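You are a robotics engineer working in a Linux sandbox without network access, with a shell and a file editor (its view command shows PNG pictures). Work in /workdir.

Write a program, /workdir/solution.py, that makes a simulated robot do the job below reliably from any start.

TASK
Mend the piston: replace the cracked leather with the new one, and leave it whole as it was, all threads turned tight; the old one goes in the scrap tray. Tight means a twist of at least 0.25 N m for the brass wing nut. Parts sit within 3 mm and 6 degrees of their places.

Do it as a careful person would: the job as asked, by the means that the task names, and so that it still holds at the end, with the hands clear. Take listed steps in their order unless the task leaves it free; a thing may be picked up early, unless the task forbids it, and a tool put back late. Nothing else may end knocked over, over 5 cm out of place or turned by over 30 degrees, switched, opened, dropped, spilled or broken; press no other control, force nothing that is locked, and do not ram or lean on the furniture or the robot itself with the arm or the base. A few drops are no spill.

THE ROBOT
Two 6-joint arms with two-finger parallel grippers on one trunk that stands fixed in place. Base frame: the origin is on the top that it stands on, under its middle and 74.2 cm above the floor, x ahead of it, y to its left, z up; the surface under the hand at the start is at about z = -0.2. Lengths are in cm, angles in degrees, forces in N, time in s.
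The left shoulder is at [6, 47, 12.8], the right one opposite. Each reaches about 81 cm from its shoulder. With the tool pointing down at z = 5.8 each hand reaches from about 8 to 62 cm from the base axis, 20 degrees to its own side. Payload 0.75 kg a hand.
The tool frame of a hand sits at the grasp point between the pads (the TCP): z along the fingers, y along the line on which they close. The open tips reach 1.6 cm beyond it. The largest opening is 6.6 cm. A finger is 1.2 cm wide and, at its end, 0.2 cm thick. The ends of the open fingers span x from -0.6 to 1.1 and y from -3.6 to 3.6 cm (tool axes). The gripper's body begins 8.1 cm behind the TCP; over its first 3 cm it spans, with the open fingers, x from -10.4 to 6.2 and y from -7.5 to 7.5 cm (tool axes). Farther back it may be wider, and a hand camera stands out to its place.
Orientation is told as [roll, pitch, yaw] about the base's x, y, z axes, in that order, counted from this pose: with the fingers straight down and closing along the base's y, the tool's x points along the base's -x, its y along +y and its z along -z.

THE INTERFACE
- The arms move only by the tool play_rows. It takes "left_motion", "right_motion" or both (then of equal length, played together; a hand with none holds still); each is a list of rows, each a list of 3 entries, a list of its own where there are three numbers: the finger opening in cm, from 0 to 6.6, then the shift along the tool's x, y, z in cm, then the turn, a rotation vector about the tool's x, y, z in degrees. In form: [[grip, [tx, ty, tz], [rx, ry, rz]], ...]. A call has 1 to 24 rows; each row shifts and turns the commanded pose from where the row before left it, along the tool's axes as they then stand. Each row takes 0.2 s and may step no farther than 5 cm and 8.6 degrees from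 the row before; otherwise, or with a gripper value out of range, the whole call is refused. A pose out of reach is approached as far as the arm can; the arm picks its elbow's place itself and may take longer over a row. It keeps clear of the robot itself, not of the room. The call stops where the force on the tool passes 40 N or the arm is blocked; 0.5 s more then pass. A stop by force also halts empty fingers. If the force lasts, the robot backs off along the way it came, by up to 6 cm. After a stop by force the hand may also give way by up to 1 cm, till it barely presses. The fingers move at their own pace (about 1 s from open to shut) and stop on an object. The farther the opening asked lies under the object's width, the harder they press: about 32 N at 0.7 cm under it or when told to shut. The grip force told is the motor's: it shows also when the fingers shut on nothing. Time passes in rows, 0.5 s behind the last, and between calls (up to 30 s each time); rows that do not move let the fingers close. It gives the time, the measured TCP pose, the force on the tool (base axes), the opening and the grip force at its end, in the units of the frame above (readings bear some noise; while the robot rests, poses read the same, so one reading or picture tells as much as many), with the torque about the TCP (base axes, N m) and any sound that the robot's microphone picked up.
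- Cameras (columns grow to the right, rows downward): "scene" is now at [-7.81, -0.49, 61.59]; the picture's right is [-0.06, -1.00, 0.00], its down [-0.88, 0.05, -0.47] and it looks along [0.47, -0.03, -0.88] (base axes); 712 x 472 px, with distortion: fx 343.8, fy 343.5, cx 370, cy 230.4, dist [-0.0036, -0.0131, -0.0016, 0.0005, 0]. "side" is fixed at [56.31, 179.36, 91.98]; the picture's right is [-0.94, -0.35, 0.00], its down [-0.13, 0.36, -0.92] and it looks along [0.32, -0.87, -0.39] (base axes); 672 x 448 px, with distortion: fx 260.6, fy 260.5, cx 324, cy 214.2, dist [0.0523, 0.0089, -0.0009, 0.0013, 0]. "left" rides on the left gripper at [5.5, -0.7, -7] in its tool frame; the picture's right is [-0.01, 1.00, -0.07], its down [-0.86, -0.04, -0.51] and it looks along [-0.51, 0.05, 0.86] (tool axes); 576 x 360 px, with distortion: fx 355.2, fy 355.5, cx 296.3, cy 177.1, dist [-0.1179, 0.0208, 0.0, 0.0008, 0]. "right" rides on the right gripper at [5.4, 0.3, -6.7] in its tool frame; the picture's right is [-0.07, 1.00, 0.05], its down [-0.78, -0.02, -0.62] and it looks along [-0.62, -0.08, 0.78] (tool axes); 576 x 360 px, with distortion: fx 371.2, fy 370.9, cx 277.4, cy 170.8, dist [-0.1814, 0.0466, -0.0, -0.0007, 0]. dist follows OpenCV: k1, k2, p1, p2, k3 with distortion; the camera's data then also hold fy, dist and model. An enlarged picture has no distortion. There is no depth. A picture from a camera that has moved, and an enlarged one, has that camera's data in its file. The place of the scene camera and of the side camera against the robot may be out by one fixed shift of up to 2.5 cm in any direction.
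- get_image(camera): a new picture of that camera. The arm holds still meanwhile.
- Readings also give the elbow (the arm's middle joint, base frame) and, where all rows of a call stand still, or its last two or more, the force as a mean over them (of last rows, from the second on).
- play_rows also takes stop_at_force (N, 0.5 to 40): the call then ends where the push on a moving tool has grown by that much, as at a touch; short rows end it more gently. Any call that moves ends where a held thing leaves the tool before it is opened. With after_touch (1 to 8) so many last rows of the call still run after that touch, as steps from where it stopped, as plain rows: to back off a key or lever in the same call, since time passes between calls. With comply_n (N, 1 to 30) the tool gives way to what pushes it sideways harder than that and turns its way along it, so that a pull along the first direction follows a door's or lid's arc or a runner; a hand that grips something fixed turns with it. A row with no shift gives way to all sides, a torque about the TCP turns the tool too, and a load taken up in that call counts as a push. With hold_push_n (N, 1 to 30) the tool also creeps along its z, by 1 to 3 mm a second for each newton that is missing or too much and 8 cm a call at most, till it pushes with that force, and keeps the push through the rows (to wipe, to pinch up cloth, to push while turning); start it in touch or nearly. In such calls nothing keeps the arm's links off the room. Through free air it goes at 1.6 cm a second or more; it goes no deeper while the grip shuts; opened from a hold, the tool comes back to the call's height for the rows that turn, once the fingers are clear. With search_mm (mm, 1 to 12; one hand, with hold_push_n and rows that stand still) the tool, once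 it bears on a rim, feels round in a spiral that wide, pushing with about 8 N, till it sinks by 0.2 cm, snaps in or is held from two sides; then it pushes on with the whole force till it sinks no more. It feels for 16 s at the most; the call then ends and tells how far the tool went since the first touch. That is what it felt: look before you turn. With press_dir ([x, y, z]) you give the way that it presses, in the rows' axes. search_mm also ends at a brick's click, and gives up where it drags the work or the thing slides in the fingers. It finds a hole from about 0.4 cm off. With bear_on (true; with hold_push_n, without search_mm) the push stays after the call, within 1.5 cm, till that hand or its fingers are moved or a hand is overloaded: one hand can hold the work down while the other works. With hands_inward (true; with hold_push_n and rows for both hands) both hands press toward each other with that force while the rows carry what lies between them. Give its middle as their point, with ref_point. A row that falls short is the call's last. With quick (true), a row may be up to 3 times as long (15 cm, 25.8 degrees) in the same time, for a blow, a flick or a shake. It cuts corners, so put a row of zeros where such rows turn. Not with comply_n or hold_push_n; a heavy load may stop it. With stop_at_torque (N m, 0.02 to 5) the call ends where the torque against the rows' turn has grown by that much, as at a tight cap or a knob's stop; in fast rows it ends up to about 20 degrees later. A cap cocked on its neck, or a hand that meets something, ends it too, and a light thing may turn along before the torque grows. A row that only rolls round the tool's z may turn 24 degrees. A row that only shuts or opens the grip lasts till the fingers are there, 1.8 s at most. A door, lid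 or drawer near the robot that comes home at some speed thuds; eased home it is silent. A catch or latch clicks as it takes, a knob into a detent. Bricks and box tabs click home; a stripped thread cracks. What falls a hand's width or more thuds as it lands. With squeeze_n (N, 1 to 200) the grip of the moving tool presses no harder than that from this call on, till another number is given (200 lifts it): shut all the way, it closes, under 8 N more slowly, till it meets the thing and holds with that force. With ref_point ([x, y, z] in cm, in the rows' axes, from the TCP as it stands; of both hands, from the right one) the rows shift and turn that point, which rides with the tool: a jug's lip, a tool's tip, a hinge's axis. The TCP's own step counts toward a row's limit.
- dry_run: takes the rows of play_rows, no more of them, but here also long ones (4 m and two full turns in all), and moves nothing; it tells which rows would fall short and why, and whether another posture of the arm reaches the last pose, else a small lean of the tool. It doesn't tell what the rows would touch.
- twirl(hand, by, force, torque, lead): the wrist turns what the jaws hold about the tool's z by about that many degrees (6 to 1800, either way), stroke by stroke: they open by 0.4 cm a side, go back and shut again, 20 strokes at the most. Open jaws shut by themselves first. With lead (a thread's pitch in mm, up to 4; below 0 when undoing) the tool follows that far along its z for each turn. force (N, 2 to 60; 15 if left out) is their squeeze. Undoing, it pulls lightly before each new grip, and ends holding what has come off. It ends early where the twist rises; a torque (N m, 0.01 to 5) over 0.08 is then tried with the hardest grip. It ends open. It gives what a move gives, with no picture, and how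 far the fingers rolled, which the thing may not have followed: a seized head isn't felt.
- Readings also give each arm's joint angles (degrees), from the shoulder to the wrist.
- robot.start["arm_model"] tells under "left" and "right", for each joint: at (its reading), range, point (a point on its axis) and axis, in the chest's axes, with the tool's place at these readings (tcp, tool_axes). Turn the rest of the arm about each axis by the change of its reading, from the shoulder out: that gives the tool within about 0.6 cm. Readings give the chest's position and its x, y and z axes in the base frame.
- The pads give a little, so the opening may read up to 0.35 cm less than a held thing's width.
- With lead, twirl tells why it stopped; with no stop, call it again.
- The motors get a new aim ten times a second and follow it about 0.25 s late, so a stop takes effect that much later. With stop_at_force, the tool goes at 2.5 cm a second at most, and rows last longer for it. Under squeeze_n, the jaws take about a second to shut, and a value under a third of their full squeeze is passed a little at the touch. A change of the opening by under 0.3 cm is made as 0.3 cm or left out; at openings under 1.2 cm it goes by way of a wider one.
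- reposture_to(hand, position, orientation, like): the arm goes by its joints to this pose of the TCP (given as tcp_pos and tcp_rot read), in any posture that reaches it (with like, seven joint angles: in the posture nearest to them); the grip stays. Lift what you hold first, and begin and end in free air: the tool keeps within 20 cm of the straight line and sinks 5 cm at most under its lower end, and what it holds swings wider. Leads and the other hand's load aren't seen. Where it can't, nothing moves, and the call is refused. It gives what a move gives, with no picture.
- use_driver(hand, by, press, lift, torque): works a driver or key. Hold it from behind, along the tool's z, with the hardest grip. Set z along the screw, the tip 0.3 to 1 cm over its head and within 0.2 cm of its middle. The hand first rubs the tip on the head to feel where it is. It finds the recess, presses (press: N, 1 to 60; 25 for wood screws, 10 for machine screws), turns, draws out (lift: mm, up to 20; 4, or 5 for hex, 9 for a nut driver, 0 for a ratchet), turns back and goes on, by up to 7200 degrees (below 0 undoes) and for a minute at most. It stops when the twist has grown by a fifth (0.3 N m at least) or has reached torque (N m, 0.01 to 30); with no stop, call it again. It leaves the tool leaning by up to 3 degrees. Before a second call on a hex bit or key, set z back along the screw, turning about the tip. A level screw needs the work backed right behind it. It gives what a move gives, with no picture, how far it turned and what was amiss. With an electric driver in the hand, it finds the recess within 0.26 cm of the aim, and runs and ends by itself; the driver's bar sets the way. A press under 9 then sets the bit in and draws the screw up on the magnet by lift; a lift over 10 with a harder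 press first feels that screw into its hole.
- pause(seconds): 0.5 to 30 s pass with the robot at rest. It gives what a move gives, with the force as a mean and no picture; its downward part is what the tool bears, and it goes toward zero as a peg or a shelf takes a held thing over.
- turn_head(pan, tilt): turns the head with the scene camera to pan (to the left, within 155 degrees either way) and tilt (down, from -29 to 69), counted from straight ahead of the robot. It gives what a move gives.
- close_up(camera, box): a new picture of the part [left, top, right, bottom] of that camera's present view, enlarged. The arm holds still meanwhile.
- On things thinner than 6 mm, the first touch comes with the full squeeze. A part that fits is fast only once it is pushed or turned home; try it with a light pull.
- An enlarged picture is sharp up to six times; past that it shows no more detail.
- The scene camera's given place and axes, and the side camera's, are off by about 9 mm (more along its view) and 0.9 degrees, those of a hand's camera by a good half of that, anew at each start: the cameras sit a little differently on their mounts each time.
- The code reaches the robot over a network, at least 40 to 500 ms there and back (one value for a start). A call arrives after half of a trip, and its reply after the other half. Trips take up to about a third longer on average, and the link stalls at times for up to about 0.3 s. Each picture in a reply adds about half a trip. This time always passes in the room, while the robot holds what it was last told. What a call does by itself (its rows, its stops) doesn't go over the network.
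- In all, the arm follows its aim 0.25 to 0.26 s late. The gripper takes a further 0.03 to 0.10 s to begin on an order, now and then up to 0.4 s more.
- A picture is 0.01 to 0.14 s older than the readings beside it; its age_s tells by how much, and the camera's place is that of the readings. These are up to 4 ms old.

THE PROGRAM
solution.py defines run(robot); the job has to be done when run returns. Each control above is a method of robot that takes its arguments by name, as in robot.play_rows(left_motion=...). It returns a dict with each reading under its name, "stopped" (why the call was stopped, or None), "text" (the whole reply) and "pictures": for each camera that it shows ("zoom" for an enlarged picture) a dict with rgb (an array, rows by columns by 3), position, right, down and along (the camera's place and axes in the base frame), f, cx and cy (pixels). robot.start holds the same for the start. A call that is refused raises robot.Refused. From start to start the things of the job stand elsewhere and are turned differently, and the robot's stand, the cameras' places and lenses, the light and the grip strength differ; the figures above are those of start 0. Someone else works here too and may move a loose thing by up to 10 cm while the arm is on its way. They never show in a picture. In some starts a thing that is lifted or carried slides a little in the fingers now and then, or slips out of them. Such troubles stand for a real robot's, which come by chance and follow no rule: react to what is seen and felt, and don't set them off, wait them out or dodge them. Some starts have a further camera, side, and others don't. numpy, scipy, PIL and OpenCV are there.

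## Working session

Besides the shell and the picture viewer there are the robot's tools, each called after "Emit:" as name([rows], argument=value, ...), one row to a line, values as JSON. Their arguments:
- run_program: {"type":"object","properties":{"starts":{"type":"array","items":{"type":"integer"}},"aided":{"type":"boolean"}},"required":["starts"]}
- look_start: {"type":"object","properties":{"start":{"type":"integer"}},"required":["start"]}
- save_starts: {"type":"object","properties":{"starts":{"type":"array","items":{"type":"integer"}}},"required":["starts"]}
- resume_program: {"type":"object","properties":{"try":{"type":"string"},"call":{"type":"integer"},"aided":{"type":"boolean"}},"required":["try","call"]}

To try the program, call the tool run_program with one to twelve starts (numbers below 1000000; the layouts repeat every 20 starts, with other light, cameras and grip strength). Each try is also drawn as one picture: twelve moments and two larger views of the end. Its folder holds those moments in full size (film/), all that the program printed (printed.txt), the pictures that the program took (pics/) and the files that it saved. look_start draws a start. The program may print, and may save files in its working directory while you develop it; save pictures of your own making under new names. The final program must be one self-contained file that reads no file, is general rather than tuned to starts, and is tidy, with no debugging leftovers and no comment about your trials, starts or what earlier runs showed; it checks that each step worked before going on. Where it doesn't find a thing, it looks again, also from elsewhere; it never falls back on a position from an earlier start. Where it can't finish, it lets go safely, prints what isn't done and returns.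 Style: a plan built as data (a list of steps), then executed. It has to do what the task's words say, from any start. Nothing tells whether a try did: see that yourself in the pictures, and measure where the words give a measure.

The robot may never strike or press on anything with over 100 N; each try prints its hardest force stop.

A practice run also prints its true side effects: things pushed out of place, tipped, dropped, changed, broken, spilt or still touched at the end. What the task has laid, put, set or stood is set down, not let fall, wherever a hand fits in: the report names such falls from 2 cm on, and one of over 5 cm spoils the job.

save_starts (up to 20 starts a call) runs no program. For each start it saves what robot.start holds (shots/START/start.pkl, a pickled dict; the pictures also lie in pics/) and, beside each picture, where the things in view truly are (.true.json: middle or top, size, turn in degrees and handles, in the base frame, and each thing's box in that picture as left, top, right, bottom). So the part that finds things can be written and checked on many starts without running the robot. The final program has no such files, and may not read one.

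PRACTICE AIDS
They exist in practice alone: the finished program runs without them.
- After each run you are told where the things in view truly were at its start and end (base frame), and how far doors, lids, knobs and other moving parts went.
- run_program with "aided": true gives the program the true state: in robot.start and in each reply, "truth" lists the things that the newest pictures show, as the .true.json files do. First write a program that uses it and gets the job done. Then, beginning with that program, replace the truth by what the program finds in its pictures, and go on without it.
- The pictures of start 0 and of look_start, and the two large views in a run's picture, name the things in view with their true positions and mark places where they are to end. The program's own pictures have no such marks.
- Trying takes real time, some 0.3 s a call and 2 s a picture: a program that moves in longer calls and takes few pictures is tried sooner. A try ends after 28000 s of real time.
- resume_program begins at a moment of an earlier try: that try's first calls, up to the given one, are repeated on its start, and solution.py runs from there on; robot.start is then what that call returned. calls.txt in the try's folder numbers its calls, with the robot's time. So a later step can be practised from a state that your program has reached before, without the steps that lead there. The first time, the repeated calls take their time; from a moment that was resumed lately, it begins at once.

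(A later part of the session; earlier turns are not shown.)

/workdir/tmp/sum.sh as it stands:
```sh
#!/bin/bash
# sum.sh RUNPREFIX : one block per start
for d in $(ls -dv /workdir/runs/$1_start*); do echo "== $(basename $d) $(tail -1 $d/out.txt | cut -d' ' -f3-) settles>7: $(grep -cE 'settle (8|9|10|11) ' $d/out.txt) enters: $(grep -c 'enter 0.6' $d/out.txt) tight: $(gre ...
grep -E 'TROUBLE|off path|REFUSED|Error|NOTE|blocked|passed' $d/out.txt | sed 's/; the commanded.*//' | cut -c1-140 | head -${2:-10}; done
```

```bash
cd /workdir; bash tmp/sum.sh 055 4; n=$(grep -n 'STEP 9' runs/055_start100/out.txt | cut -d: -f1); tail -n +$n runs/055_start100/out.txt | grep -vE '   free|settle|travel' | cut -c1-170 | head -70
```

```text
== 055_start97 calls 369 pics 88 clock 685.3 cpu 40.051 settles>7: 0 enters: 6 tight: 25.5 0.46 0.46
[210] TROUBLE the red rubber valve is not where it was
== 055_start98 calls 341 pics 81 clock 649.1 cpu 35.029 settles>7: 0 enters: 6 tight: 23.0 0.47 0.42
== 055_start99 calls 369 pics 86 clock 735.2 cpu 49.695 settles>7: 0 enters: 9 tight: 23.0 0.53 0.48
== 055_start100 calls 536 pics 226 clock 832.6 cpu 120.793 settles>7: 0 enters: 0 tight: 
[220] TROUBLE the cracked leather is not in the tray
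[265] TROUBLE the cracked leather is nowhere in sight
[310] TROUBLE the cracked leather is nowhere in sight
[355] TROUBLE the cracked leather is nowhere in sight
== 055_start101 calls 378 pics 101 clock 805.4 cpu 116.703 settles>7: 1 enters: 7 tight: 13.0 0.48 0.45
[177] TROUBLE the new leather is not where it was
[232] off path [-0.03  0.97 -2.1   0.03  1.2  -0.04]
== 055_start102 calls 352 pics 81 clock 671.8 cpu 37.262 settles>7: 0 enters: 6 tight: 28.0 0.5 0.43
== 055_start103 calls 353 pics 84 clock 745.4 cpu 38.095 settles>7: 0 enters: 7 tight: 25.5 0.52 0.45
== 055_start104 calls 356 pics 84 clock 724.7 cpu 38.339 settles>7: 0 enters: 9 tight: 13.0 0.46 0.44
== 055_start105 calls 386 pics 88 clock 808.9 cpu 42.013 settles>7: 0 enters: 6 tight: 30.5 0.48 0.43
== 055_start106 calls 363 pics 86 clock 764.4 cpu 41.607 settles>7: 0 enters: 6 tight: 25.5 0.54 0.5
[242] TROUBLE the white spacer is not where it was
== 055_start107 calls 474 pics 117 clock 1046.7 cpu 67.103 settles>7: 0 enters: 6 tight: 35.5 0.49 0.44
[179] TROUBLE the brass follower is not in the fingers
[202] TROUBLE the brass follower is not in the fingers
[253] TROUBLE the new leather is not where it was
== 055_start108 calls 423 pics 96 clock 793.1 cpu 48.11 settles>7: 0 enters: 6 tight: 25.5 0.5 0.46
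[220] TROUBLE stopped in row 5 (left hand): the held thing left the tool
[171] STEP 9 scrap cracked leather 325.2
[171]   grasp right 0 0.0 14.551
[175]   rod 0.672 256 [ 0.03 -0.01  0.03  0.04 -0.08 -0.02]
[179]   gripped cracked leather 2.742 [-0.02 -0.04  0.57] 18.0
[180]     lifted [-0.05 -0.01 17.47] w 5.42 F [-3.1, -10.0, -3.8] T 0.01 spin -2 t 346.3
[182]   hold 0.588 [ 0.07  0.02 -0.13  0.49 -3.23  0.01] 0.999 tips in part [-0.05 -0.01  0.7 ] tilt 3.236 3 1
[183]     down 0.38 [ 18.55 -16.37   1.19] w 5.42 F [-1.4, -3.9, 10.1] T -0.12 spin -1 t 354.1
[186]     shade 82.0 150.0 0.547
[186]   lying cracked leather 0.568 [-0.    0.01  0.02] 0.497 tilt 0.087 0
[188] leaflet 0.339 [59.45 42.81 -0.52] 44.0
[188] tray 0.473 [ 18.29 -16.44  -0.52] 86.051 [12.64 11.69  2.12]
[189]     shade 58.5 83.0 0.705
[189]     shade 82.5 85.5 0.965
[189]   search cracked leather 0.0 [ 16.72 -13.15  -0.07] [17.6, -16.0, 1.0] tilt 0.173
[190]     shade 57.5 82.5 0.697
[190]     shade 63.0 13.0 4.846
[190]   search cracked leather 0.0 [ 39.88 -13.97  -0.54] [17.6, -16.0, 1.0] tilt 0.552
[191]     shade 107.5 62.0 1.734
[191]     shade 64.5 176.5 0.365
[191]   search cracked leather 0.264 [14.22 -8.49 -0.54] [17.6, -16.0, 1.0] tilt 0.14
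[192]     shade 62.0 7.0 8.857
[192]     shade 8.5 59.5 0.143
[192]   search cracked leather 0.259 [ 37.71 -11.04  -0.51] [17.6, -16.0, 1.0] tilt 0.142
[193]     shade 95.0 167.0 0.569
[193]   search cracked leather 0.33 [23.34 17.53 -0.59] [17.6, -16.0, 1.0] tilt 0.611
[194]     shade 61.0 162.5 0.375
[194]   search cracked leather 0.176 [ 0.36 26.95 -0.6 ] [17.6, -16.0, 1.0] tilt 0.139
[195]     shade 54.5 74.5 0.732
[195]     shade 56.0 107.5 0.521
[195]   search cracked leather 0.176 [59.33 15.04 -0.52] [17.6, -16.0, 1.0] tilt 0.535
[197]     shade 84.0 128.0 0.656
[197]     shade 239.5 118.5 2.021
[197]   search cracked leather 0.0 [ 14.7  -11.12  -0.62] [17.6, -16.0, 1.0] tilt 0.174
[201]     shade 56.5 95.0 0.595
[201]     shade 97.5 129.0 0.756
[201]   search cracked leather 0.0 [ 17.35 -13.55  -0.63] [17.6, -16.0, 1.0] tilt 0.215
[203]     shade 52.0 66.0 0.788
[203]     shade 66.5 60.0 1.108
[203]   search cracked leather 0.0 [ 38.41 -18.03  -0.61] [17.6, -16.0, 1.0] tilt 0.213
[207]     shade 80.0 70.0 1.143
[207]     shade 23.0 131.0 0.176
[207]   search cracked leather 0.172 [39.4   9.4  -0.51] [17.6, -16.0, 1.0] tilt 0.137
[209]     shade 92.5 140.0 0.661
[209]     shade 251.0 116.5 2.155
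[209]   search cracked leather 0.0 [ 14.69 -11.12  -0.61] [17.6, -16.0, 1.0] tilt 0.051
[213]     shade 52.5 87.5 0.6
[213]     shade 86.5 118.5 0.73
[213]   search cracked leather 0.0 [ 17.36 -13.6   -0.65] [17.6, -16.0, 1.0] tilt 0.252
[215]     shade 32.5 78.5 0.414
[215]   search cracked leather 0.402 [ 18.55 -15.52  -0.12] [17.6, -16.0, 1.0] tilt 0.044
[219]     shade 82.0 190.0 0.432
[219]   search cracked leather 0.254 [12.41 12.72 -0.5 ] [17.6, -16.0, 1.0] tilt 0.264
[220] TROUBLE the cracked leather is not in the tray
[223] leaflet 0.338 [59.62 42.63 -0.52] 44.0
[223] tray 0.471 [ 18.28 -16.44  -0.52] 86.061 [12.63 11.7   2.12]
[224]   on rod cracked leather 0.235 [-0.02  0.07 -0.1   0.84  0.98 -0.02] -103.0
[225]     shade 102.0 168.5 0.605
[225]     shade 59.0 167.5 0.352
[225]   search cracked leather 0.152 [12.37 14.29 -0.61] [17.6, -16.0, 1.0] tilt 0.213
[226]     shade 94.5 167.0 0.566
[226]   search cracked leather 0.331 [23.34 17.53 -0.59] [17.6, -16.0, 1.0] tilt 0.626
[227]     shade 61.0 161.0 0.379
[227]   search cracked leather 0.164 [ 0.38 26.88 -0.52] [17.6, -16.0, 1.0] tilt 0.142
[228]     shade 58.5 82.5 0.709
[228]     shade 62.0 12.0 5.167
[228]   search cracked leather 0.0 [ 39.88 -13.97  -0.54] [17.6, -16.0, 1.0] tilt 0.541
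[229]     shade 109.0 62.5 1.744
[229]     shade 64.5 176.5 0.365
[229]   search cracked leather 0.267 [14.22 -8.49 -0.53] [17.6, -16.0, 1.0] tilt 0.135
[230]     shade 61.5 72.5 0.848
```

```bash
cd /workdir && grep -h leaflet runs/055_start100/out.txt | head -8; ls runs/055_start100/pics | head -80 | tr '\n' ' '; cat tmp/pm.py; cat tmp/shade.py; cat tmp/leaf.py
```

```text
[8] leaflet 0.307 [32.81 -1.11  0.  ] 2.0
[26] leaflet 0.308 [56.5  46.22 -0.52] 44.0
[188] leaflet 0.339 [59.45 42.81 -0.52] 44.0
[223] leaflet 0.338 [59.62 42.63 -0.52] 44.0
[268] leaflet 0.338 [59.62 42.63 -0.52] 44.0
[313] leaflet 0.339 [59.45 42.81 -0.52] 44.0
[358] leaflet 0.34 [59.8  42.8  -0.52] 44.0
[403] leaflet 0.335 [59.45 42.81 -0.52] 44.0
000_left.json 000_left.png 000_right.json 000_right.png 000_scene.json 000_scene.png 000_side.json 000_side.png 001_left.json 001_left.png 004_right.json 004_right.png 009_scene.json 009_scene.png 010_zoom.json 010_zoom.png 013_right.json 013_right.png 015_right.json 015_right.png 018_right.json 018_right.png 023_left.json 023_left.png 025_left.json 025_left.png 028_left.json 028_left.png 030_zoom.json 030_zoom.png 031_scene.json 031_scene.png 032_zoom.json 032_zoom.png 035_left.json 035_left.png 042_left.json 042_left.png 051_left.json 051_left.png 061_left.json 061_left.png 067_left.json 067_left.png 074_left.json 074_left.png 080_left.json 080_left.png 086_left.json 086_left.png 093_left.json 093_left.png 099_left.json 099_left.png 106_left.json 106_left.png 114_left.json 114_left.png 124_left.json 124_left.png 133_left.json 133_left.png 142_left.json 142_left.png 148_left.json 148_left.png 150_left.json 150_left.png 157_left.json 157_left.png 162_left.json 162_left.png 164_left.json 164_left.png 170_left.json 170_left.png 174_left.json 174_left.png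 177_left.json 177_left.png import sys,glob,cv2,numpy as np,os
# pm.py RUN cols width calls...
d=sorted(glob.glob('/workdir/runs/*'+sys.argv[1]))[-1]; cols=int(sys.argv[2]); w=int(sys.argv[3]); ims=[]
for a in sys.argv[4:]:
    lo,hi=(map(int,a.split('-')) if '-' in a else (int(a),)*2)
    for f in sorted(glob.glob(d+'/pics/*.png')):
        n=os.path.basename(f)
        if lo<=int(n[:3])<=hi:
            im=cv2.resize(cv2.imread(f),(w,w*5//8),interpolation=cv2.INTER_AREA)
            im=cv2.LUT(im,(255*(np.arange(256)/255.)**0.7).astype(np.uint8))
            cv2.putText(im,n[:-4],(4,18),0,0.6,(0,255,255),2); ims.append(im)
while len(ims)%cols: ims.append(ims[0]*0)
cv2.imwrite('/workdir/tmp/a.jpg',np.vstack([np.hstack(ims[i:i+cols]) for i in range(0,len(ims),cols)]),[1,88])
import sys; sys.path.insert(0,'tmp'); import sol_v4 as S
import glob,pickle,numpy as np,cv2
rows=[]
for f in sorted(glob.glob('runs/0[12]*/log.pkl')):
    if int(f[5:8])<15: continue
    for i,(n,k,r) in enumerate(pickle.load(open(f,'rb'))):
        if n not in('get_image','close_up'): continue
        (cam,p),=r['pictures'].items()
        for o in r.get('truth') or []:
            if 'leather' in o['name'] and 'centre' in o and o['centre'][2]<2.5:
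                q=(np.array(o['centre'])-p['position'])@np.array([p['right'],p['down'],p['along']]).T
                if q[2]<3: continue
                u=q[:2]/q[2]*p['f']+[p['cx'],p['cy']]; rr=2.8/q[2]*p['f']; h,w=p['rgb'].shape[:2]
                if min(u)<rr or u[0]>w-rr or u[1]>h-rr or cam=='scene' or cam in('left','right') and not(abs(u[0]-w/2)<120 and u[1]<150): continue
                if cam!='zoom' and q[2]>16 and i%5: continue
                v=S.View(p); sz=o['size'][0]/5.6
                su,pl=S.locate(v,[(S.CUP,S.scaled(np.eye(4),sz))],[S.pose(np.array(o['centre'])-[0,0,.8])],[.5,.5,1,3,3,1],int(rr*.7))
                if su<0.45: continue
                u=v.pixels(S.apply(pl,[0,0,.8])); b=[*(u-rr),*(u+rr)]
                h,w=p['rgb'].shape[:2]; x0,y0,x1,y1=b
                if x0<2 or y0<2 or x1>w-2 or y1>h-2: continue
                c=p['rgb'][int(y0+.2*(y1-y0)):int(y1-.2*(y1-y0)),int(x0+.2*(x1-x0)):int(x1-.2*(x1-x0))].reshape(-1,3)
                rows.append((f[5:16],i,cam,o['name'],*np.median(c,0),*np.median(p['rgb'].reshape(-1,3),0),cv2.resize(p['rgb'][int(y0):int(y1),int(x0):int(x1)],(60,60))))
pickle.dump(rows,open('tmp/shade.pkl','wb'))
for cam in('zoom','scene','left','right'):
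    for n in('new leather','cracked leather'):
        a=np.array([r[4:10] for r in rows if r[2]==cam and r[3]==n])
        if len(a): print(cam,n,len(a),np.percentile(a[:,0],[0,2,10,50,90,98,100]).round(),np.percentile(a[:,0]/a[:,3],[0,2,10,50,90,98,100]).round(2))
import glob,re,pickle,numpy as np
for d in sorted(glob.glob('/workdir/runs/04[379]_start*')):
    L=pickle.load(open(d+'/log.pkl','rb'))
    o=[o for n,k,r in L for o in (r.get('truth') or []) if 'leaflet' in o['name'] and 'centre' in o]
    if not o: continue
    mv=np.array(o[-1]['centre'])-o[0]['centre']; o=o[0]
    res=[]
    for m in list(re.finditer(r'leaflet [\d.]+ \[(.*?)\] ([-\d.]+)',open(d+'/out.txt').read()))[1:2]:
        p=np.array(m[1].split(),float); a=np.radians(float(m[2])); R=np.array([[np.cos(a),np.sin(a)],[-np.sin(a),np.cos(a)]])
        b=np.radians(o['yaw']+90); f=np.array([np.cos(b),np.sin(b)]); s=np.array([-f[1],f[0]])
        c=np.array(o['centre'][:2])-f*o['size'][1]/2
        res=[(R@(c+k*s*o['size'][0]/2-p[:2])).round(1).tolist() for k in (-1,1)]
    print(d[-7:],o['size'],res,mv.round(1) if abs(mv).max()>0 else '')
```

```bash
cd /workdir && ls runs/055_start100/pics | grep png | sed -n 40,60p | tr '\n' ' '; python tmp/pm.py 055_start100 3 600 31 32 186-194
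```

```text
177_left.png 185_left.png 189_left.png 191_left.png 198_left.png 200_left.png 205_left.png 209_right.png 217_right.png 221_right.png 224_scene.png 225_zoom.png 226_zoom.png 227_zoom.png 228_zoom.png 229_zoom.png 230_zoom.png 231_zoom.png 233_right.png 237_left.png 239_left.png 
```

View /workdir/tmp/a.jpg

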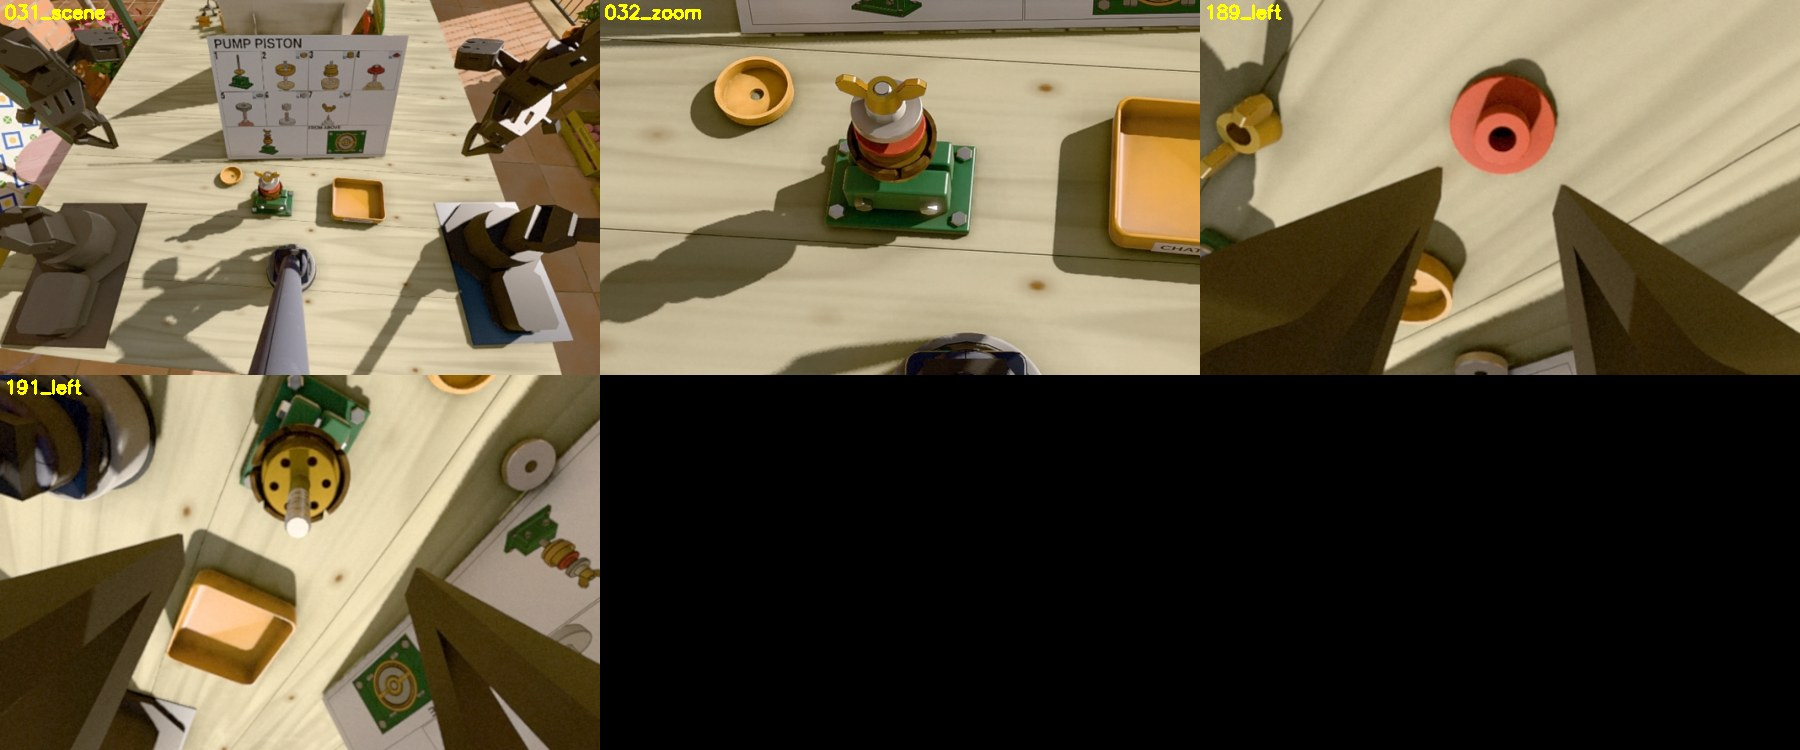

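```bash
cd /workdir && cat > tmp/rooms.py <<'E'
import sys,glob,cv2,numpy as np,re
fs=[f for a in sys.argv[3:] for f in sorted(glob.glob(a),key=lambda f:[int(x) for x in re.findall(r'\d+',f)])]
cols=int(sys.argv[1]); w=int(sys.argv[2]); ims=[]
for f in fs:
    im=cv2.resize(cv2.imread(f),(w,w*2//3),interpolation=cv2.INTER_AREA)
    cv2.putText(im,f.split('/')[1].split('start')[-1],(4,18),0,0.6,(0,255,255),2); ims.append(im)
while len(ims)%cols: ims.append(ims[0]*0)
cv2.imwrite('/workdir/tmp/a.jpg',np.vstack([np.hstack(ims[i:i+cols]) for i in range(0,len(ims),cols)]),[1,88])
E
python tmp/rooms.py 8 240 'runs/04[379]_start*/pics/000_scene.png' 'runs/055_start*/pics/000_scene.png'; ls shots | tr '\n' ' '
```

```text
0 1 10 11 12 13 14 15 16 17 18 19 2 20 21 22 23 24 25 26 27 28 29 3 30 31 32 33 34 35 36 37 38 39 4 5 6 7 8 9 
```

View /workdir/tmp/a.jpg

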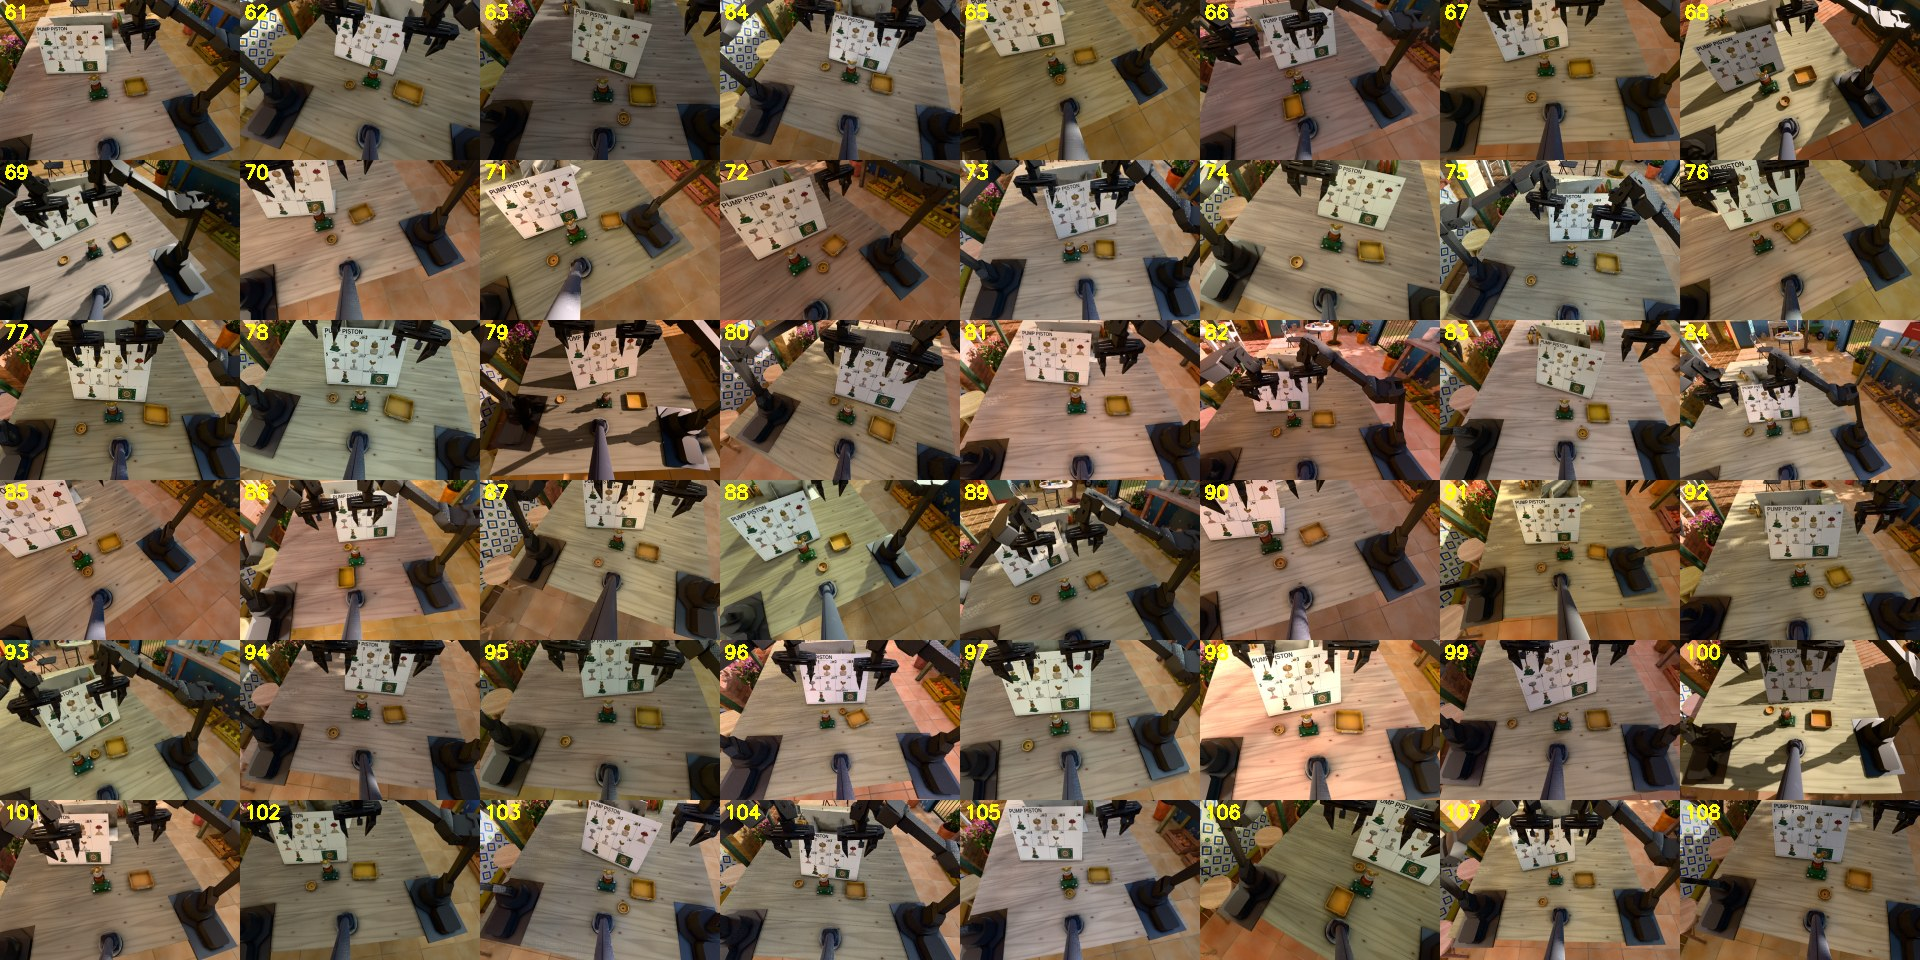

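Emit:
save_starts(starts=[200,201,202,203,204,205,206,207,208,209,210,211,212,213,214,215,216,217,218,219])

```text
shots/200: start.pkl, pics/000_scene.true.json, pics/000_right.true.json, pics/000_left.true.json, pics/000_side.true.json
shots/201: start.pkl, pics/000_scene.true.json, pics/000_right.true.json, pics/000_left.true.json, pics/000_side.true.json
shots/202: start.pkl, pics/000_scene.true.json, pics/000_right.true.json, pics/000_left.true.json, pics/000_side.true.json
shots/203: start.pkl, pics/000_scene.true.json, pics/000_right.true.json, pics/000_left.true.json, pics/000_side.true.json
shots/204: start.pkl, pics/000_scene.true.json, pics/000_right.true.json, pics/000_left.true.json, pics/000_side.true.json
shots/205: start.pkl, pics/000_scene.true.json, pics/000_right.true.json, pics/000_left.true.json, pics/000_side.true.json
shots/206: start.pkl, pics/000_scene.true.json, pics/000_right.true.json, pics/000_left.true.json, pics/000_side.true.json
shots/207: start.pkl, pics/000_scene.true.json, pics/000_right.true.json, pics/000_left.true.json, pics/000_side.true.json
shots/208: start.pkl, pics/000_scene.true.json, pics/000_right.true.json, pics/000_left.true.json, pics/000_side.true.json
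shots/209: start.pkl, pics/000_scene.true.json, pics/000_right.true.json, pics/000_left.true.json, pics/000_side.true.json
shots/210: start.pkl, pics/000_scene.true.json, pics/000_right.true.json, pics/000_left.true.json, pics/000_side.true.json
shots/211: start.pkl, pics/000_scene.true.json, pics/000_right.true.json, pics/000_left.true.json, pics/000_side.true.json
shots/212: start.pkl, pics/000_scene.true.json, pics/000_right.true.json, pics/000_left.true.json, pics/000_side.true.json
shots/213: start.pkl, pics/000_scene.true.json, pics/000_right.true.json, pics/000_left.true.json, pics/000_side.true.json
shots/214: start.pkl, pics/000_scene.true.json, pics/000_right.true.json, pics/000_left.true.json, pics/000_side.true.json
shots/215: start.pkl, pics/000_scene.true.json, pics/000_right.true.json, pics/000_left.true.json, pics/000_side.true.json
shots/216: start.pkl, pics/000_scene.true.json, pics/000_right.true.json, pics/000_left.true.json, pics/000_side.true.json
shots/217: start.pkl, pics/000_scene.true.json, pics/000_right.true.json, pics/000_left.true.json, pics/000_side.true.json
shots/218: start.pkl, pics/000_scene.true.json, pics/000_right.true.json, pics/000_left.true.json, pics/000_side.true.json
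shots/219: start.pkl, pics/000_scene.true.json, pics/000_right.true.json, pics/000_left.true.json, pics/000_side.true.json
```

```bash
cd /workdir && cat src/b_vision.py; python tmp/leaf.py 2>&1 | head -22
```

```text
# ---------------------------------------------------------------- pictures

class View:
    """A picture with its camera's data."""

    def __init__(self, picture, correction=np.eye(4)):
        self.rgb = np.ascontiguousarray(picture["rgb"], np.uint8)
        self.height, self.width = self.rgb.shape[:2]
        axes = np.array([picture[name] for name in ("right", "down", "along")], float).T
        self.told = pose(picture["position"], Rotation.from_matrix(axes).as_matrix())
        self.frame = correction @ self.told
        self.focal = np.array([picture["f"], picture.get("fy") or picture["f"]], float)
        self.centre = np.array([picture["cx"], picture["cy"]], float) - 0.5
        self.dist = np.zeros(5) if picture.get("dist") is None else np.array(picture["dist"], float)
        self.tone = cv2.GaussianBlur(np.log(self.rgb.astype(np.float32) + 25), (0, 0), 0.8)
        self.covered = np.zeros((self.height, self.width), np.uint8)

    def project(self, points):
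        """Pixels of points given in the camera's frame."""
        flat = points[..., :2] / np.maximum(points[..., 2:], 0.1)
        k1, k2, p1, p2, k3 = self.dist
        x, y = flat[..., :1], flat[..., 1:]
        rr = np.minimum(x * x + y * y, 2.0)
        skew = np.concatenate([2 * p1 * x * y + p2 * (rr + 2 * x * x),
                               2 * p2 * x * y + p1 * (rr + 2 * y * y)], -1)
        return self.centre + self.focal * (flat * (1 + rr * (k1 + rr * (k2 + rr * k3))) + skew)

    def rays(self, pixels):
        """Directions, in the camera's frame, in which the pixels look."""
        pixels = np.asarray(pixels, float)
        rays = np.concatenate([(pixels - self.centre) / self.focal,
                               np.ones_like(pixels[..., :1])], -1)
        for _ in range(12):
            rays[..., :2] += (pixels - self.project(rays)) / self.focal
        return unit(rays)

    def pixels(self, points):
        """Pixels of points given in the base frame."""
        return self.project(apply(inverse(self.frame), points))

    def cover(self, bodies):
        """Marks what lies behind these convex bodies as out of sight."""
        for solids, frame in moved(inverse(self.frame), bodies):
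            for solid in solids:
                points = apply(frame, np.vstack([solid.corners, solid.rims[0]]))
                if points[:, 2].max() > 0.5:
                    hull = cv2.convexHull(self.project(points[points[:, 2] > 0.5]).round().astype(np.int32))
                    cv2.fillConvexPoly(self.covered, hull, 1)
                    cv2.polylines(self.covered, [hull], True, 1, 6)

    def shows(self, pixels, border=3):
        x, y = np.round(np.moveaxis(pixels, -1, 0)).astype(int)
        inside = (x >= border) & (y >= border) & (x < self.width - border) & (y < self.height - border)
        return inside & (self.covered[y.clip(0, self.height - 1), x.clip(0, self.width - 1)] == 0)

    def sample(self, image, pixels):
        return cv2.remap(image, pixels.astype(np.float32), None, cv2.INTER_LINEAR,
                         borderMode=cv2.BORDER_REPLICATE)

    def outline(self, bodies, screens=()):
        """Visible edge points of the bodies, their owners, pixels and normals in the picture."""
        points, tangents, owner = visible_edges(bodies, screens)
        pixels = self.project(placed(bodies, points, owner))
        along = self.project(placed(bodies, points + 0.01 * tangents, owner)) - pixels
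        keep = self.shows(pixels)
        return points[keep], owner[keep], pixels[keep], unit(along[keep, ::-1] * [1, -1])

    def edge_strength(self, pixels, normals, reach):
        """How clearly (0 to 1) an edge crosses each normal, at offsets along it."""
        offsets = np.arange(-reach - 1, reach + 1.1, 0.5)
        line = pixels[:, None] + offsets[:, None] * normals[:, None]
        aside = normals[:, None, ::-1] * [1.2, -1.2]
        left, middle, right = (self.sample(self.tone, line + k * aside) for k in (-1, 0, 1))
        mean = (left + middle + right) / 3
        across = norm(mean[:, 2:] - mean[:, :-2], axis=2)
        askew = norm(right - left, axis=2)[:, 2:-2] / 2.4
        before, here, after = across[:, :-2], across[:, 1:-1], across[:, 2:]
        peak = (here >= before) & (here > after)
        where = offsets[2:-2] + peak * 0.25 * (after - before) / np.maximum(2 * here - before - after, 1e-6)
        return where, peak * here ** 2 / (here ** 2 + 0.06 ** 2 + 6 * askew ** 2)

    def support(self, bodies, screens=(), slack=1.0):
        """For each body, how well (0 to 1) the picture shows its edges, and how many are in sight."""
        _, owner, pixels, normals = self.outline(bodies, screens)
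        counts = np.bincount(owner, minlength=len(bodies))
        if not len(owner):
            return np.zeros(len(bodies)), counts
        where, strength = self.edge_strength(pixels, normals, np.ceil(3 * slack))
        found = (strength * np.exp(-0.5 * (where / slack) ** 2)).max(1)
        return np.bincount(owner, found, len(bodies)) / np.maximum(counts, 8), counts


def placed(bodies, points, owner):
    frames = np.array([frame for _, frame in bodies])[owner]
    return np.einsum("nij,nj->ni", frames[:, :3, :3], points) + frames[:, :3, 3]


def fit_edges(views, arrange, spread, start=None, slacks=(3, 2.5, 2, 1.5, 1.2, 1, 0.8, 0.8)):
    """Adjusts parameters till the bodies' edges lie on the edges in the pictures.

    arrange(parameters) gives (bodies, screens) for each view. The parameters are expected
    within about spread of zero. Gives them and their covariance."""
    spread = np.asarray(spread, float)
    values = np.zeros(len(spread)) if start is None else np.array(start, float)
    for slack in slacks:
        layout = arrange(values)
        nudged = [arrange(values + nudge) for nudge in np.diag(spread * 1e-3)]
        slopes, wheres, strengths = [], [], []
        for index, (view, (bodies, screens)) in enumerate(zip(views, layout)):
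            points, owner, pixels, normals = view.outline(bodies, screens)
            if len(points):
                where, strength = view.edge_strength(pixels, normals, np.ceil(3 * slack + 1))
                wheres.append(where)
                strengths.append(strength)
                slopes.append(np.stack([
                    ((view.project(placed(other[index][0], points, owner)) - pixels) * normals).sum(1)
                    for other in nudged], 1) * 1e3)
        if not slopes:
            return values, np.diag(spread ** 2)
        slope, where, strength = np.vstack(slopes), np.vstack(wheres), np.vstack(strengths)
        step = np.zeros(len(spread))
        for _ in range(6):
            match = strength ** 2 * np.exp(-0.5 * ((where - (slope @ step)[:, None]) / slack) ** 2)
            total = match.sum(1)
            aim = (match * where).sum(1) / (total + 1e-9)
            weight = total / (total + 0.1) / (1.5 * slack) ** 2
            normal = slope.T @ (slope * weight[:, None]) + np.eye(len(spread))
            step = np.linalg.solve(normal, slope.T @ (weight * aim) - values / spread)
        values = values + step * spread
    return values, np.linalg.inv(normal) * np.outer(spread, spread)


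class EdgeSearch:
    """Slides an outline over a picture to find where it matches the edges."""
    BINS = 12

    def __init__(self, view, blur=3):
        self.view = view
        dx, dy = (cv2.Sobel(view.tone, cv2.CV_32F, *order) / 8 for order in ((1, 0), (0, 1)))
        xx, xy, yy = (dx * dx).sum(2), (dx * dy).sum(2), (dy * dy).sum(2)
        self.maps = []
        for c, s, _ in heading(np.arange(self.BINS) * 180 / self.BINS):
            across = c * c * xx + 2 * c * s * xy + s * s * yy
            clear = (across / (across + 0.05 ** 2 + 10 * (xx + yy - across))).astype(np.float32)
            clear[view.covered > 0] = 0
            clear = cv2.dilate(clear, cv2.getStructuringElement(cv2.MORPH_ELLIPSE, (blur, blur)))
            self.maps.append(clear)
        clutter = np.mean(self.maps, 0)
        self.maps = [cv2.GaussianBlur(clear - 0.7 * clutter, (0, 0), blur / 4) for clear in self.maps]

    def scores(self, pixels, normals, reach):
        """The match for every shift of up to reach pixels, as rows by columns."""
        side = 2 * reach + 1
        total = np.zeros((side, side), np.float32)
        bins = np.round(bearing(normals.T) * self.BINS / 180).astype(int) % self.BINS
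        for (x, y), index in zip(np.round(pixels).astype(int) - reach, bins):
            patch = self.maps[index][max(y, 0):max(y + side, 0), max(x, 0):max(x + side, 0)]
            top, left = max(-y, 0), max(-x, 0)
            total[top:top + patch.shape[0], left:left + patch.shape[1]] += patch
        return total / max(len(pixels), 20)

    def best(self, bodies, reach, screens=()):
        """The best match within reach: its score and the camera's turn that brings it about."""
        points, tangents, owner = visible_edges(bodies, screens)
        if len(points) < 10:
            return 0.0, np.eye(4)
        points, tangents, owner = (a[::1 + len(a) // 400] for a in (points, tangents, owner))
        pixels = self.view.project(placed(bodies, points, owner))
        along = self.view.project(placed(bodies, points + 0.01 * tangents, owner)) - pixels
        scores = self.scores(pixels, along[:, ::-1] * [1, -1], reach)
        shift = np.array(np.unravel_index(scores.argmax(), scores.shape))[::-1] - reach
        middle = np.clip(pixels.mean(0), 0, [self.view.width, self.view.height])
        return scores.max(), pose(axes=swing(*self.view.rays([middle, middle + shift])))


def locate(view, model, guesses, spread, reach, screens=()):
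    """Finds a thing, made of (solids, pose in its frame), near one of the guessed poses; it may
    lie up to reach pixels off in its own xy plane. Gives the picture's support and the pose."""
    to_camera = inverse(view.frame)
    screens = moved(to_camera, screens)
    search, matches = EdgeSearch(view, 5), []
    for guess in guesses:
        guess = to_camera @ guess
        score, turn = search.best(moved(guess, model), reach, screens)
        ray, normal = apply(turn, guess[:3, 3]), guess[:3, 2]
        depth = np.clip((guess[:3, 3] @ normal) / (ray @ normal), 0.6, 1.6)
        matches.append((score, pose(ray * depth, guess[:3, :3])))
    fits = []
    for _, guess in sorted(matches, key=first)[-2:]:
        twist, _ = fit_edges([view], lambda t: [(moved(twisted(guess, t), model), screens)], spread)
        found = twisted(guess, twist)
        support, counts = view.support(moved(found, model), screens)
        fits.append((support @ counts / max(counts.sum(), 30), view.frame @ found))
    snap(view, moved(to_camera @ max(fits, key=first)[1], model), screens, max(fits, key=first)[0])  #dev
    return max(fits, key=first)


def moved(frame, bodies):
    return [(solids, frame @ own) for solids, own in bodies]


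start61 [43.2, 19.8, 27.3] [[-0.4, -21.5], [-1.1, 21.7]] 
start62 [39.5, 18.1, 24.9] [[-0.4, -22.2], [-1.1, 17.3]] 
start63 [39.2, 18.0, 24.7] [[0.2, -17.1], [0.2, 22.1]] 
start64 [39.1, 17.9, 24.7] [[-0.1, -16.9], [-0.1, 22.2]] 
start65 [45.3, 20.8, 28.6] [[0.0, -22.4], [-0.7, 22.9]] 
start66 [45.2, 20.7, 28.6] [[-0.9, -22.8], [-0.9, 22.4]] 
start67 [40.1, 18.4, 25.3] [[0.2, -22.6], [-0.5, 17.5]] 
start68 [40.1, 18.4, 25.4] [[-0.2, -23.3], [-0.9, 16.8]] 
start69 [40.8, 18.7, 25.8] [[-0.1, -19.1], [-1.5, 21.7]] 
start70 [41.8, 19.2, 26.4] [[0.7, -20.0], [-0.1, 21.8]] 
start71 [39.6, 18.2, 25.0] [[-0.6, -22.0], [-0.6, 17.6]] 
start72 [45.5, 20.9, 28.7] [[-0.7, -22.1], [0.1, 23.4]] 
start73 [43.9, 20.1, 27.8] [[0.4, -22.1], [0.4, 21.8]] 
start74 [39.8, 18.3, 25.2] [[-0.0, -21.0], [-0.7, 18.8]] 
start75 [42.5, 19.5, 26.9] [[-0.3, -20.5], [-1.1, 22.0]] 
start76 [44.5, 20.4, 28.1] [[-1.0, -22.7], [-0.2, 21.8]] 
start77 [44.2, 20.3, 27.9] [[0.3, -22.5], [-0.5, 21.7]] 
start78 [39.9, 18.3, 25.2] [[0.2, -17.8], [0.2, 22.1]] 
start79 [44.4, 20.4, 28.1] [[0.0, -22.5], [-0.7, 21.9]] 
start80 [43.4, 19.9, 27.4] [[-1.4, -21.8], [-0.7, 21.6]] 
start81 [43.2, 19.8, 27.3] [[-0.1, -21.2], [-0.9, 22.0]] 
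start82 [39.5, 18.1, 24.9] [[-0.6, -21.9], [-1.3, 17.6]] 
```

Emit:
save_starts(starts=[220,221,222,223,224,225,226,227,228,229,230,231,232,233,234,235,236,237,238,239])

```text
shots/220: start.pkl, pics/000_scene.true.json, pics/000_right.true.json, pics/000_left.true.json, pics/000_side.true.json
shots/221: start.pkl, pics/000_scene.true.json, pics/000_right.true.json, pics/000_left.true.json, pics/000_side.true.json
shots/222: start.pkl, pics/000_scene.true.json, pics/000_right.true.json, pics/000_left.true.json, pics/000_side.true.json
shots/223: start.pkl, pics/000_scene.true.json, pics/000_right.true.json, pics/000_left.true.json, pics/000_side.true.json
shots/224: start.pkl, pics/000_scene.true.json, pics/000_right.true.json, pics/000_left.true.json, pics/000_side.true.json
shots/225: start.pkl, pics/000_scene.true.json, pics/000_right.true.json, pics/000_left.true.json, pics/000_side.true.json
shots/226: start.pkl, pics/000_scene.true.json, pics/000_right.true.json, pics/000_left.true.json, pics/000_side.true.json
shots/227: start.pkl, pics/000_scene.true.json, pics/000_right.true.json, pics/000_left.true.json, pics/000_side.true.json
shots/228: start.pkl, pics/000_scene.true.json, pics/000_right.true.json, pics/000_left.true.json, pics/000_side.true.json
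shots/229: start.pkl, pics/000_scene.true.json, pics/000_right.true.json, pics/000_left.true.json, pics/000_side.true.json
shots/230: start.pkl, pics/000_scene.true.json, pics/000_right.true.json, pics/000_left.true.json, pics/000_side.true.json
shots/231: start.pkl, pics/000_scene.true.json, pics/000_right.true.json, pics/000_left.true.json, pics/000_side.true.json
shots/232: start.pkl, pics/000_scene.true.json, pics/000_right.true.json, pics/000_left.true.json, pics/000_side.true.json
shots/233: start.pkl, pics/000_scene.true.json, pics/000_right.true.json, pics/000_left.true.json, pics/000_side.true.json
shots/234: start.pkl, pics/000_scene.true.json, pics/000_right.true.json, pics/000_left.true.json, pics/000_side.true.json
shots/235: start.pkl, pics/000_scene.true.json, pics/000_right.true.json, pics/000_left.true.json, pics/000_side.true.json
shots/236: start.pkl, pics/000_scene.true.json, pics/000_right.true.json, pics/000_left.true.json, pics/000_side.true.json
shots/237: start.pkl, pics/000_scene.true.json, pics/000_right.true.json, pics/000_left.true.json, pics/000_side.true.json
shots/238: start.pkl, pics/000_scene.true.json, pics/000_right.true.json, pics/000_left.true.json, pics/000_side.true.json
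shots/239: start.pkl, pics/000_scene.true.json, pics/000_right.true.json, pics/000_left.true.json, pics/000_side.true.json
```

Emit:
save_starts(starts=[240,241,242,243,244,245,246,247,248,249,250,251,252,253,254,255,256,257,258,259])

```text
shots/240: start.pkl, pics/000_scene.true.json, pics/000_right.true.json, pics/000_left.true.json, pics/000_side.true.json
shots/241: start.pkl, pics/000_scene.true.json, pics/000_right.true.json, pics/000_left.true.json, pics/000_side.true.json
shots/242: start.pkl, pics/000_scene.true.json, pics/000_right.true.json, pics/000_left.true.json, pics/000_side.true.json
shots/243: start.pkl, pics/000_scene.true.json, pics/000_right.true.json, pics/000_left.true.json, pics/000_side.true.json
shots/244: start.pkl, pics/000_scene.true.json, pics/000_right.true.json, pics/000_left.true.json, pics/000_side.true.json
shots/245: start.pkl, pics/000_scene.true.json, pics/000_right.true.json, pics/000_left.true.json, pics/000_side.true.json
shots/246: start.pkl, pics/000_scene.true.json, pics/000_right.true.json, pics/000_left.true.json, pics/000_side.true.json
shots/247: start.pkl, pics/000_scene.true.json, pics/000_right.true.json, pics/000_left.true.json, pics/000_side.true.json
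shots/248: start.pkl, pics/000_scene.true.json, pics/000_right.true.json, pics/000_left.true.json, pics/000_side.true.json
shots/249: start.pkl, pics/000_scene.true.json, pics/000_right.true.json, pics/000_left.true.json, pics/000_side.true.json
shots/250: start.pkl, pics/000_scene.true.json, pics/000_right.true.json, pics/000_left.true.json, pics/000_side.true.json
shots/251: start.pkl, pics/000_scene.true.json, pics/000_right.true.json, pics/000_left.true.json, pics/000_side.true.json
shots/252: start.pkl, pics/000_scene.true.json, pics/000_right.true.json, pics/000_left.true.json, pics/000_side.true.json
shots/253: start.pkl, pics/000_scene.true.json, pics/000_right.true.json, pics/000_left.true.json, pics/000_side.true.json
shots/254: start.pkl, pics/000_scene.true.json, pics/000_right.true.json, pics/000_left.true.json, pics/000_side.true.json
shots/255: start.pkl, pics/000_scene.true.json, pics/000_right.true.json, pics/000_left.true.json, pics/000_side.true.json
shots/256: start.pkl, pics/000_scene.true.json, pics/000_right.true.json, pics/000_left.true.json, pics/000_side.true.json
shots/257: start.pkl, pics/000_scene.true.json, pics/000_right.true.json, pics/000_left.true.json, pics/000_side.true.json
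shots/258: start.pkl, pics/000_scene.true.json, pics/000_right.true.json, pics/000_left.true.json, pics/000_side.true.json
shots/259: start.pkl, pics/000_scene.true.json, pics/000_right.true.json, pics/000_left.true.json, pics/000_side.true.json
```

Emit:
save_starts(starts=[260,261,262,263,264,265,266,267,268,269,270,271,272,273,274,275,276,277,278,279])

```text
shots/260: start.pkl, pics/000_scene.true.json, pics/000_right.true.json, pics/000_left.true.json, pics/000_side.true.json
shots/261: start.pkl, pics/000_scene.true.json, pics/000_right.true.json, pics/000_left.true.json, pics/000_side.true.json
shots/262: start.pkl, pics/000_scene.true.json, pics/000_right.true.json, pics/000_left.true.json, pics/000_side.true.json
shots/263: start.pkl, pics/000_scene.true.json, pics/000_right.true.json, pics/000_left.true.json, pics/000_side.true.json
shots/264: start.pkl, pics/000_scene.true.json, pics/000_right.true.json, pics/000_left.true.json, pics/000_side.true.json
shots/265: start.pkl, pics/000_scene.true.json, pics/000_right.true.json, pics/000_left.true.json, pics/000_side.true.json
shots/266: start.pkl, pics/000_scene.true.json, pics/000_right.true.json, pics/000_left.true.json, pics/000_side.true.json
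shots/267: start.pkl, pics/000_scene.true.json, pics/000_right.true.json, pics/000_left.true.json, pics/000_side.true.json
shots/268: start.pkl, pics/000_scene.true.json, pics/000_right.true.json, pics/000_left.true.json, pics/000_side.true.json
shots/269: start.pkl, pics/000_scene.true.json, pics/000_right.true.json, pics/000_left.true.json, pics/000_side.true.json
shots/270: start.pkl, pics/000_scene.true.json, pics/000_right.true.json, pics/000_left.true.json, pics/000_side.true.json
shots/271: start.pkl, pics/000_scene.true.json, pics/000_right.true.json, pics/000_left.true.json, pics/000_side.true.json
shots/272: start.pkl, pics/000_scene.true.json, pics/000_right.true.json, pics/000_left.true.json, pics/000_side.true.json
shots/273: start.pkl, pics/000_scene.true.json, pics/000_right.true.json, pics/000_left.true.json, pics/000_side.true.json
shots/274: start.pkl, pics/000_scene.true.json, pics/000_right.true.json, pics/000_left.true.json, pics/000_side.true.json
shots/275: start.pkl, pics/000_scene.true.json, pics/000_right.true.json, pics/000_left.true.json, pics/000_side.true.json
shots/276: start.pkl, pics/000_scene.true.json, pics/000_right.true.json, pics/000_left.true.json, pics/000_side.true.json
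shots/277: start.pkl, pics/000_scene.true.json, pics/000_right.true.json, pics/000_left.true.json, pics/000_side.true.json
shots/278: start.pkl, pics/000_scene.true.json, pics/000_right.true.json, pics/000_left.true.json, pics/000_side.true.json
shots/279: start.pkl, pics/000_scene.true.json, pics/000_right.true.json, pics/000_left.true.json, pics/000_side.true.json
```

```bash
cd /workdir && python tmp/rooms.py 12 165 'shots/*/pics/000_scene.png'
```

```text
(no output)
```

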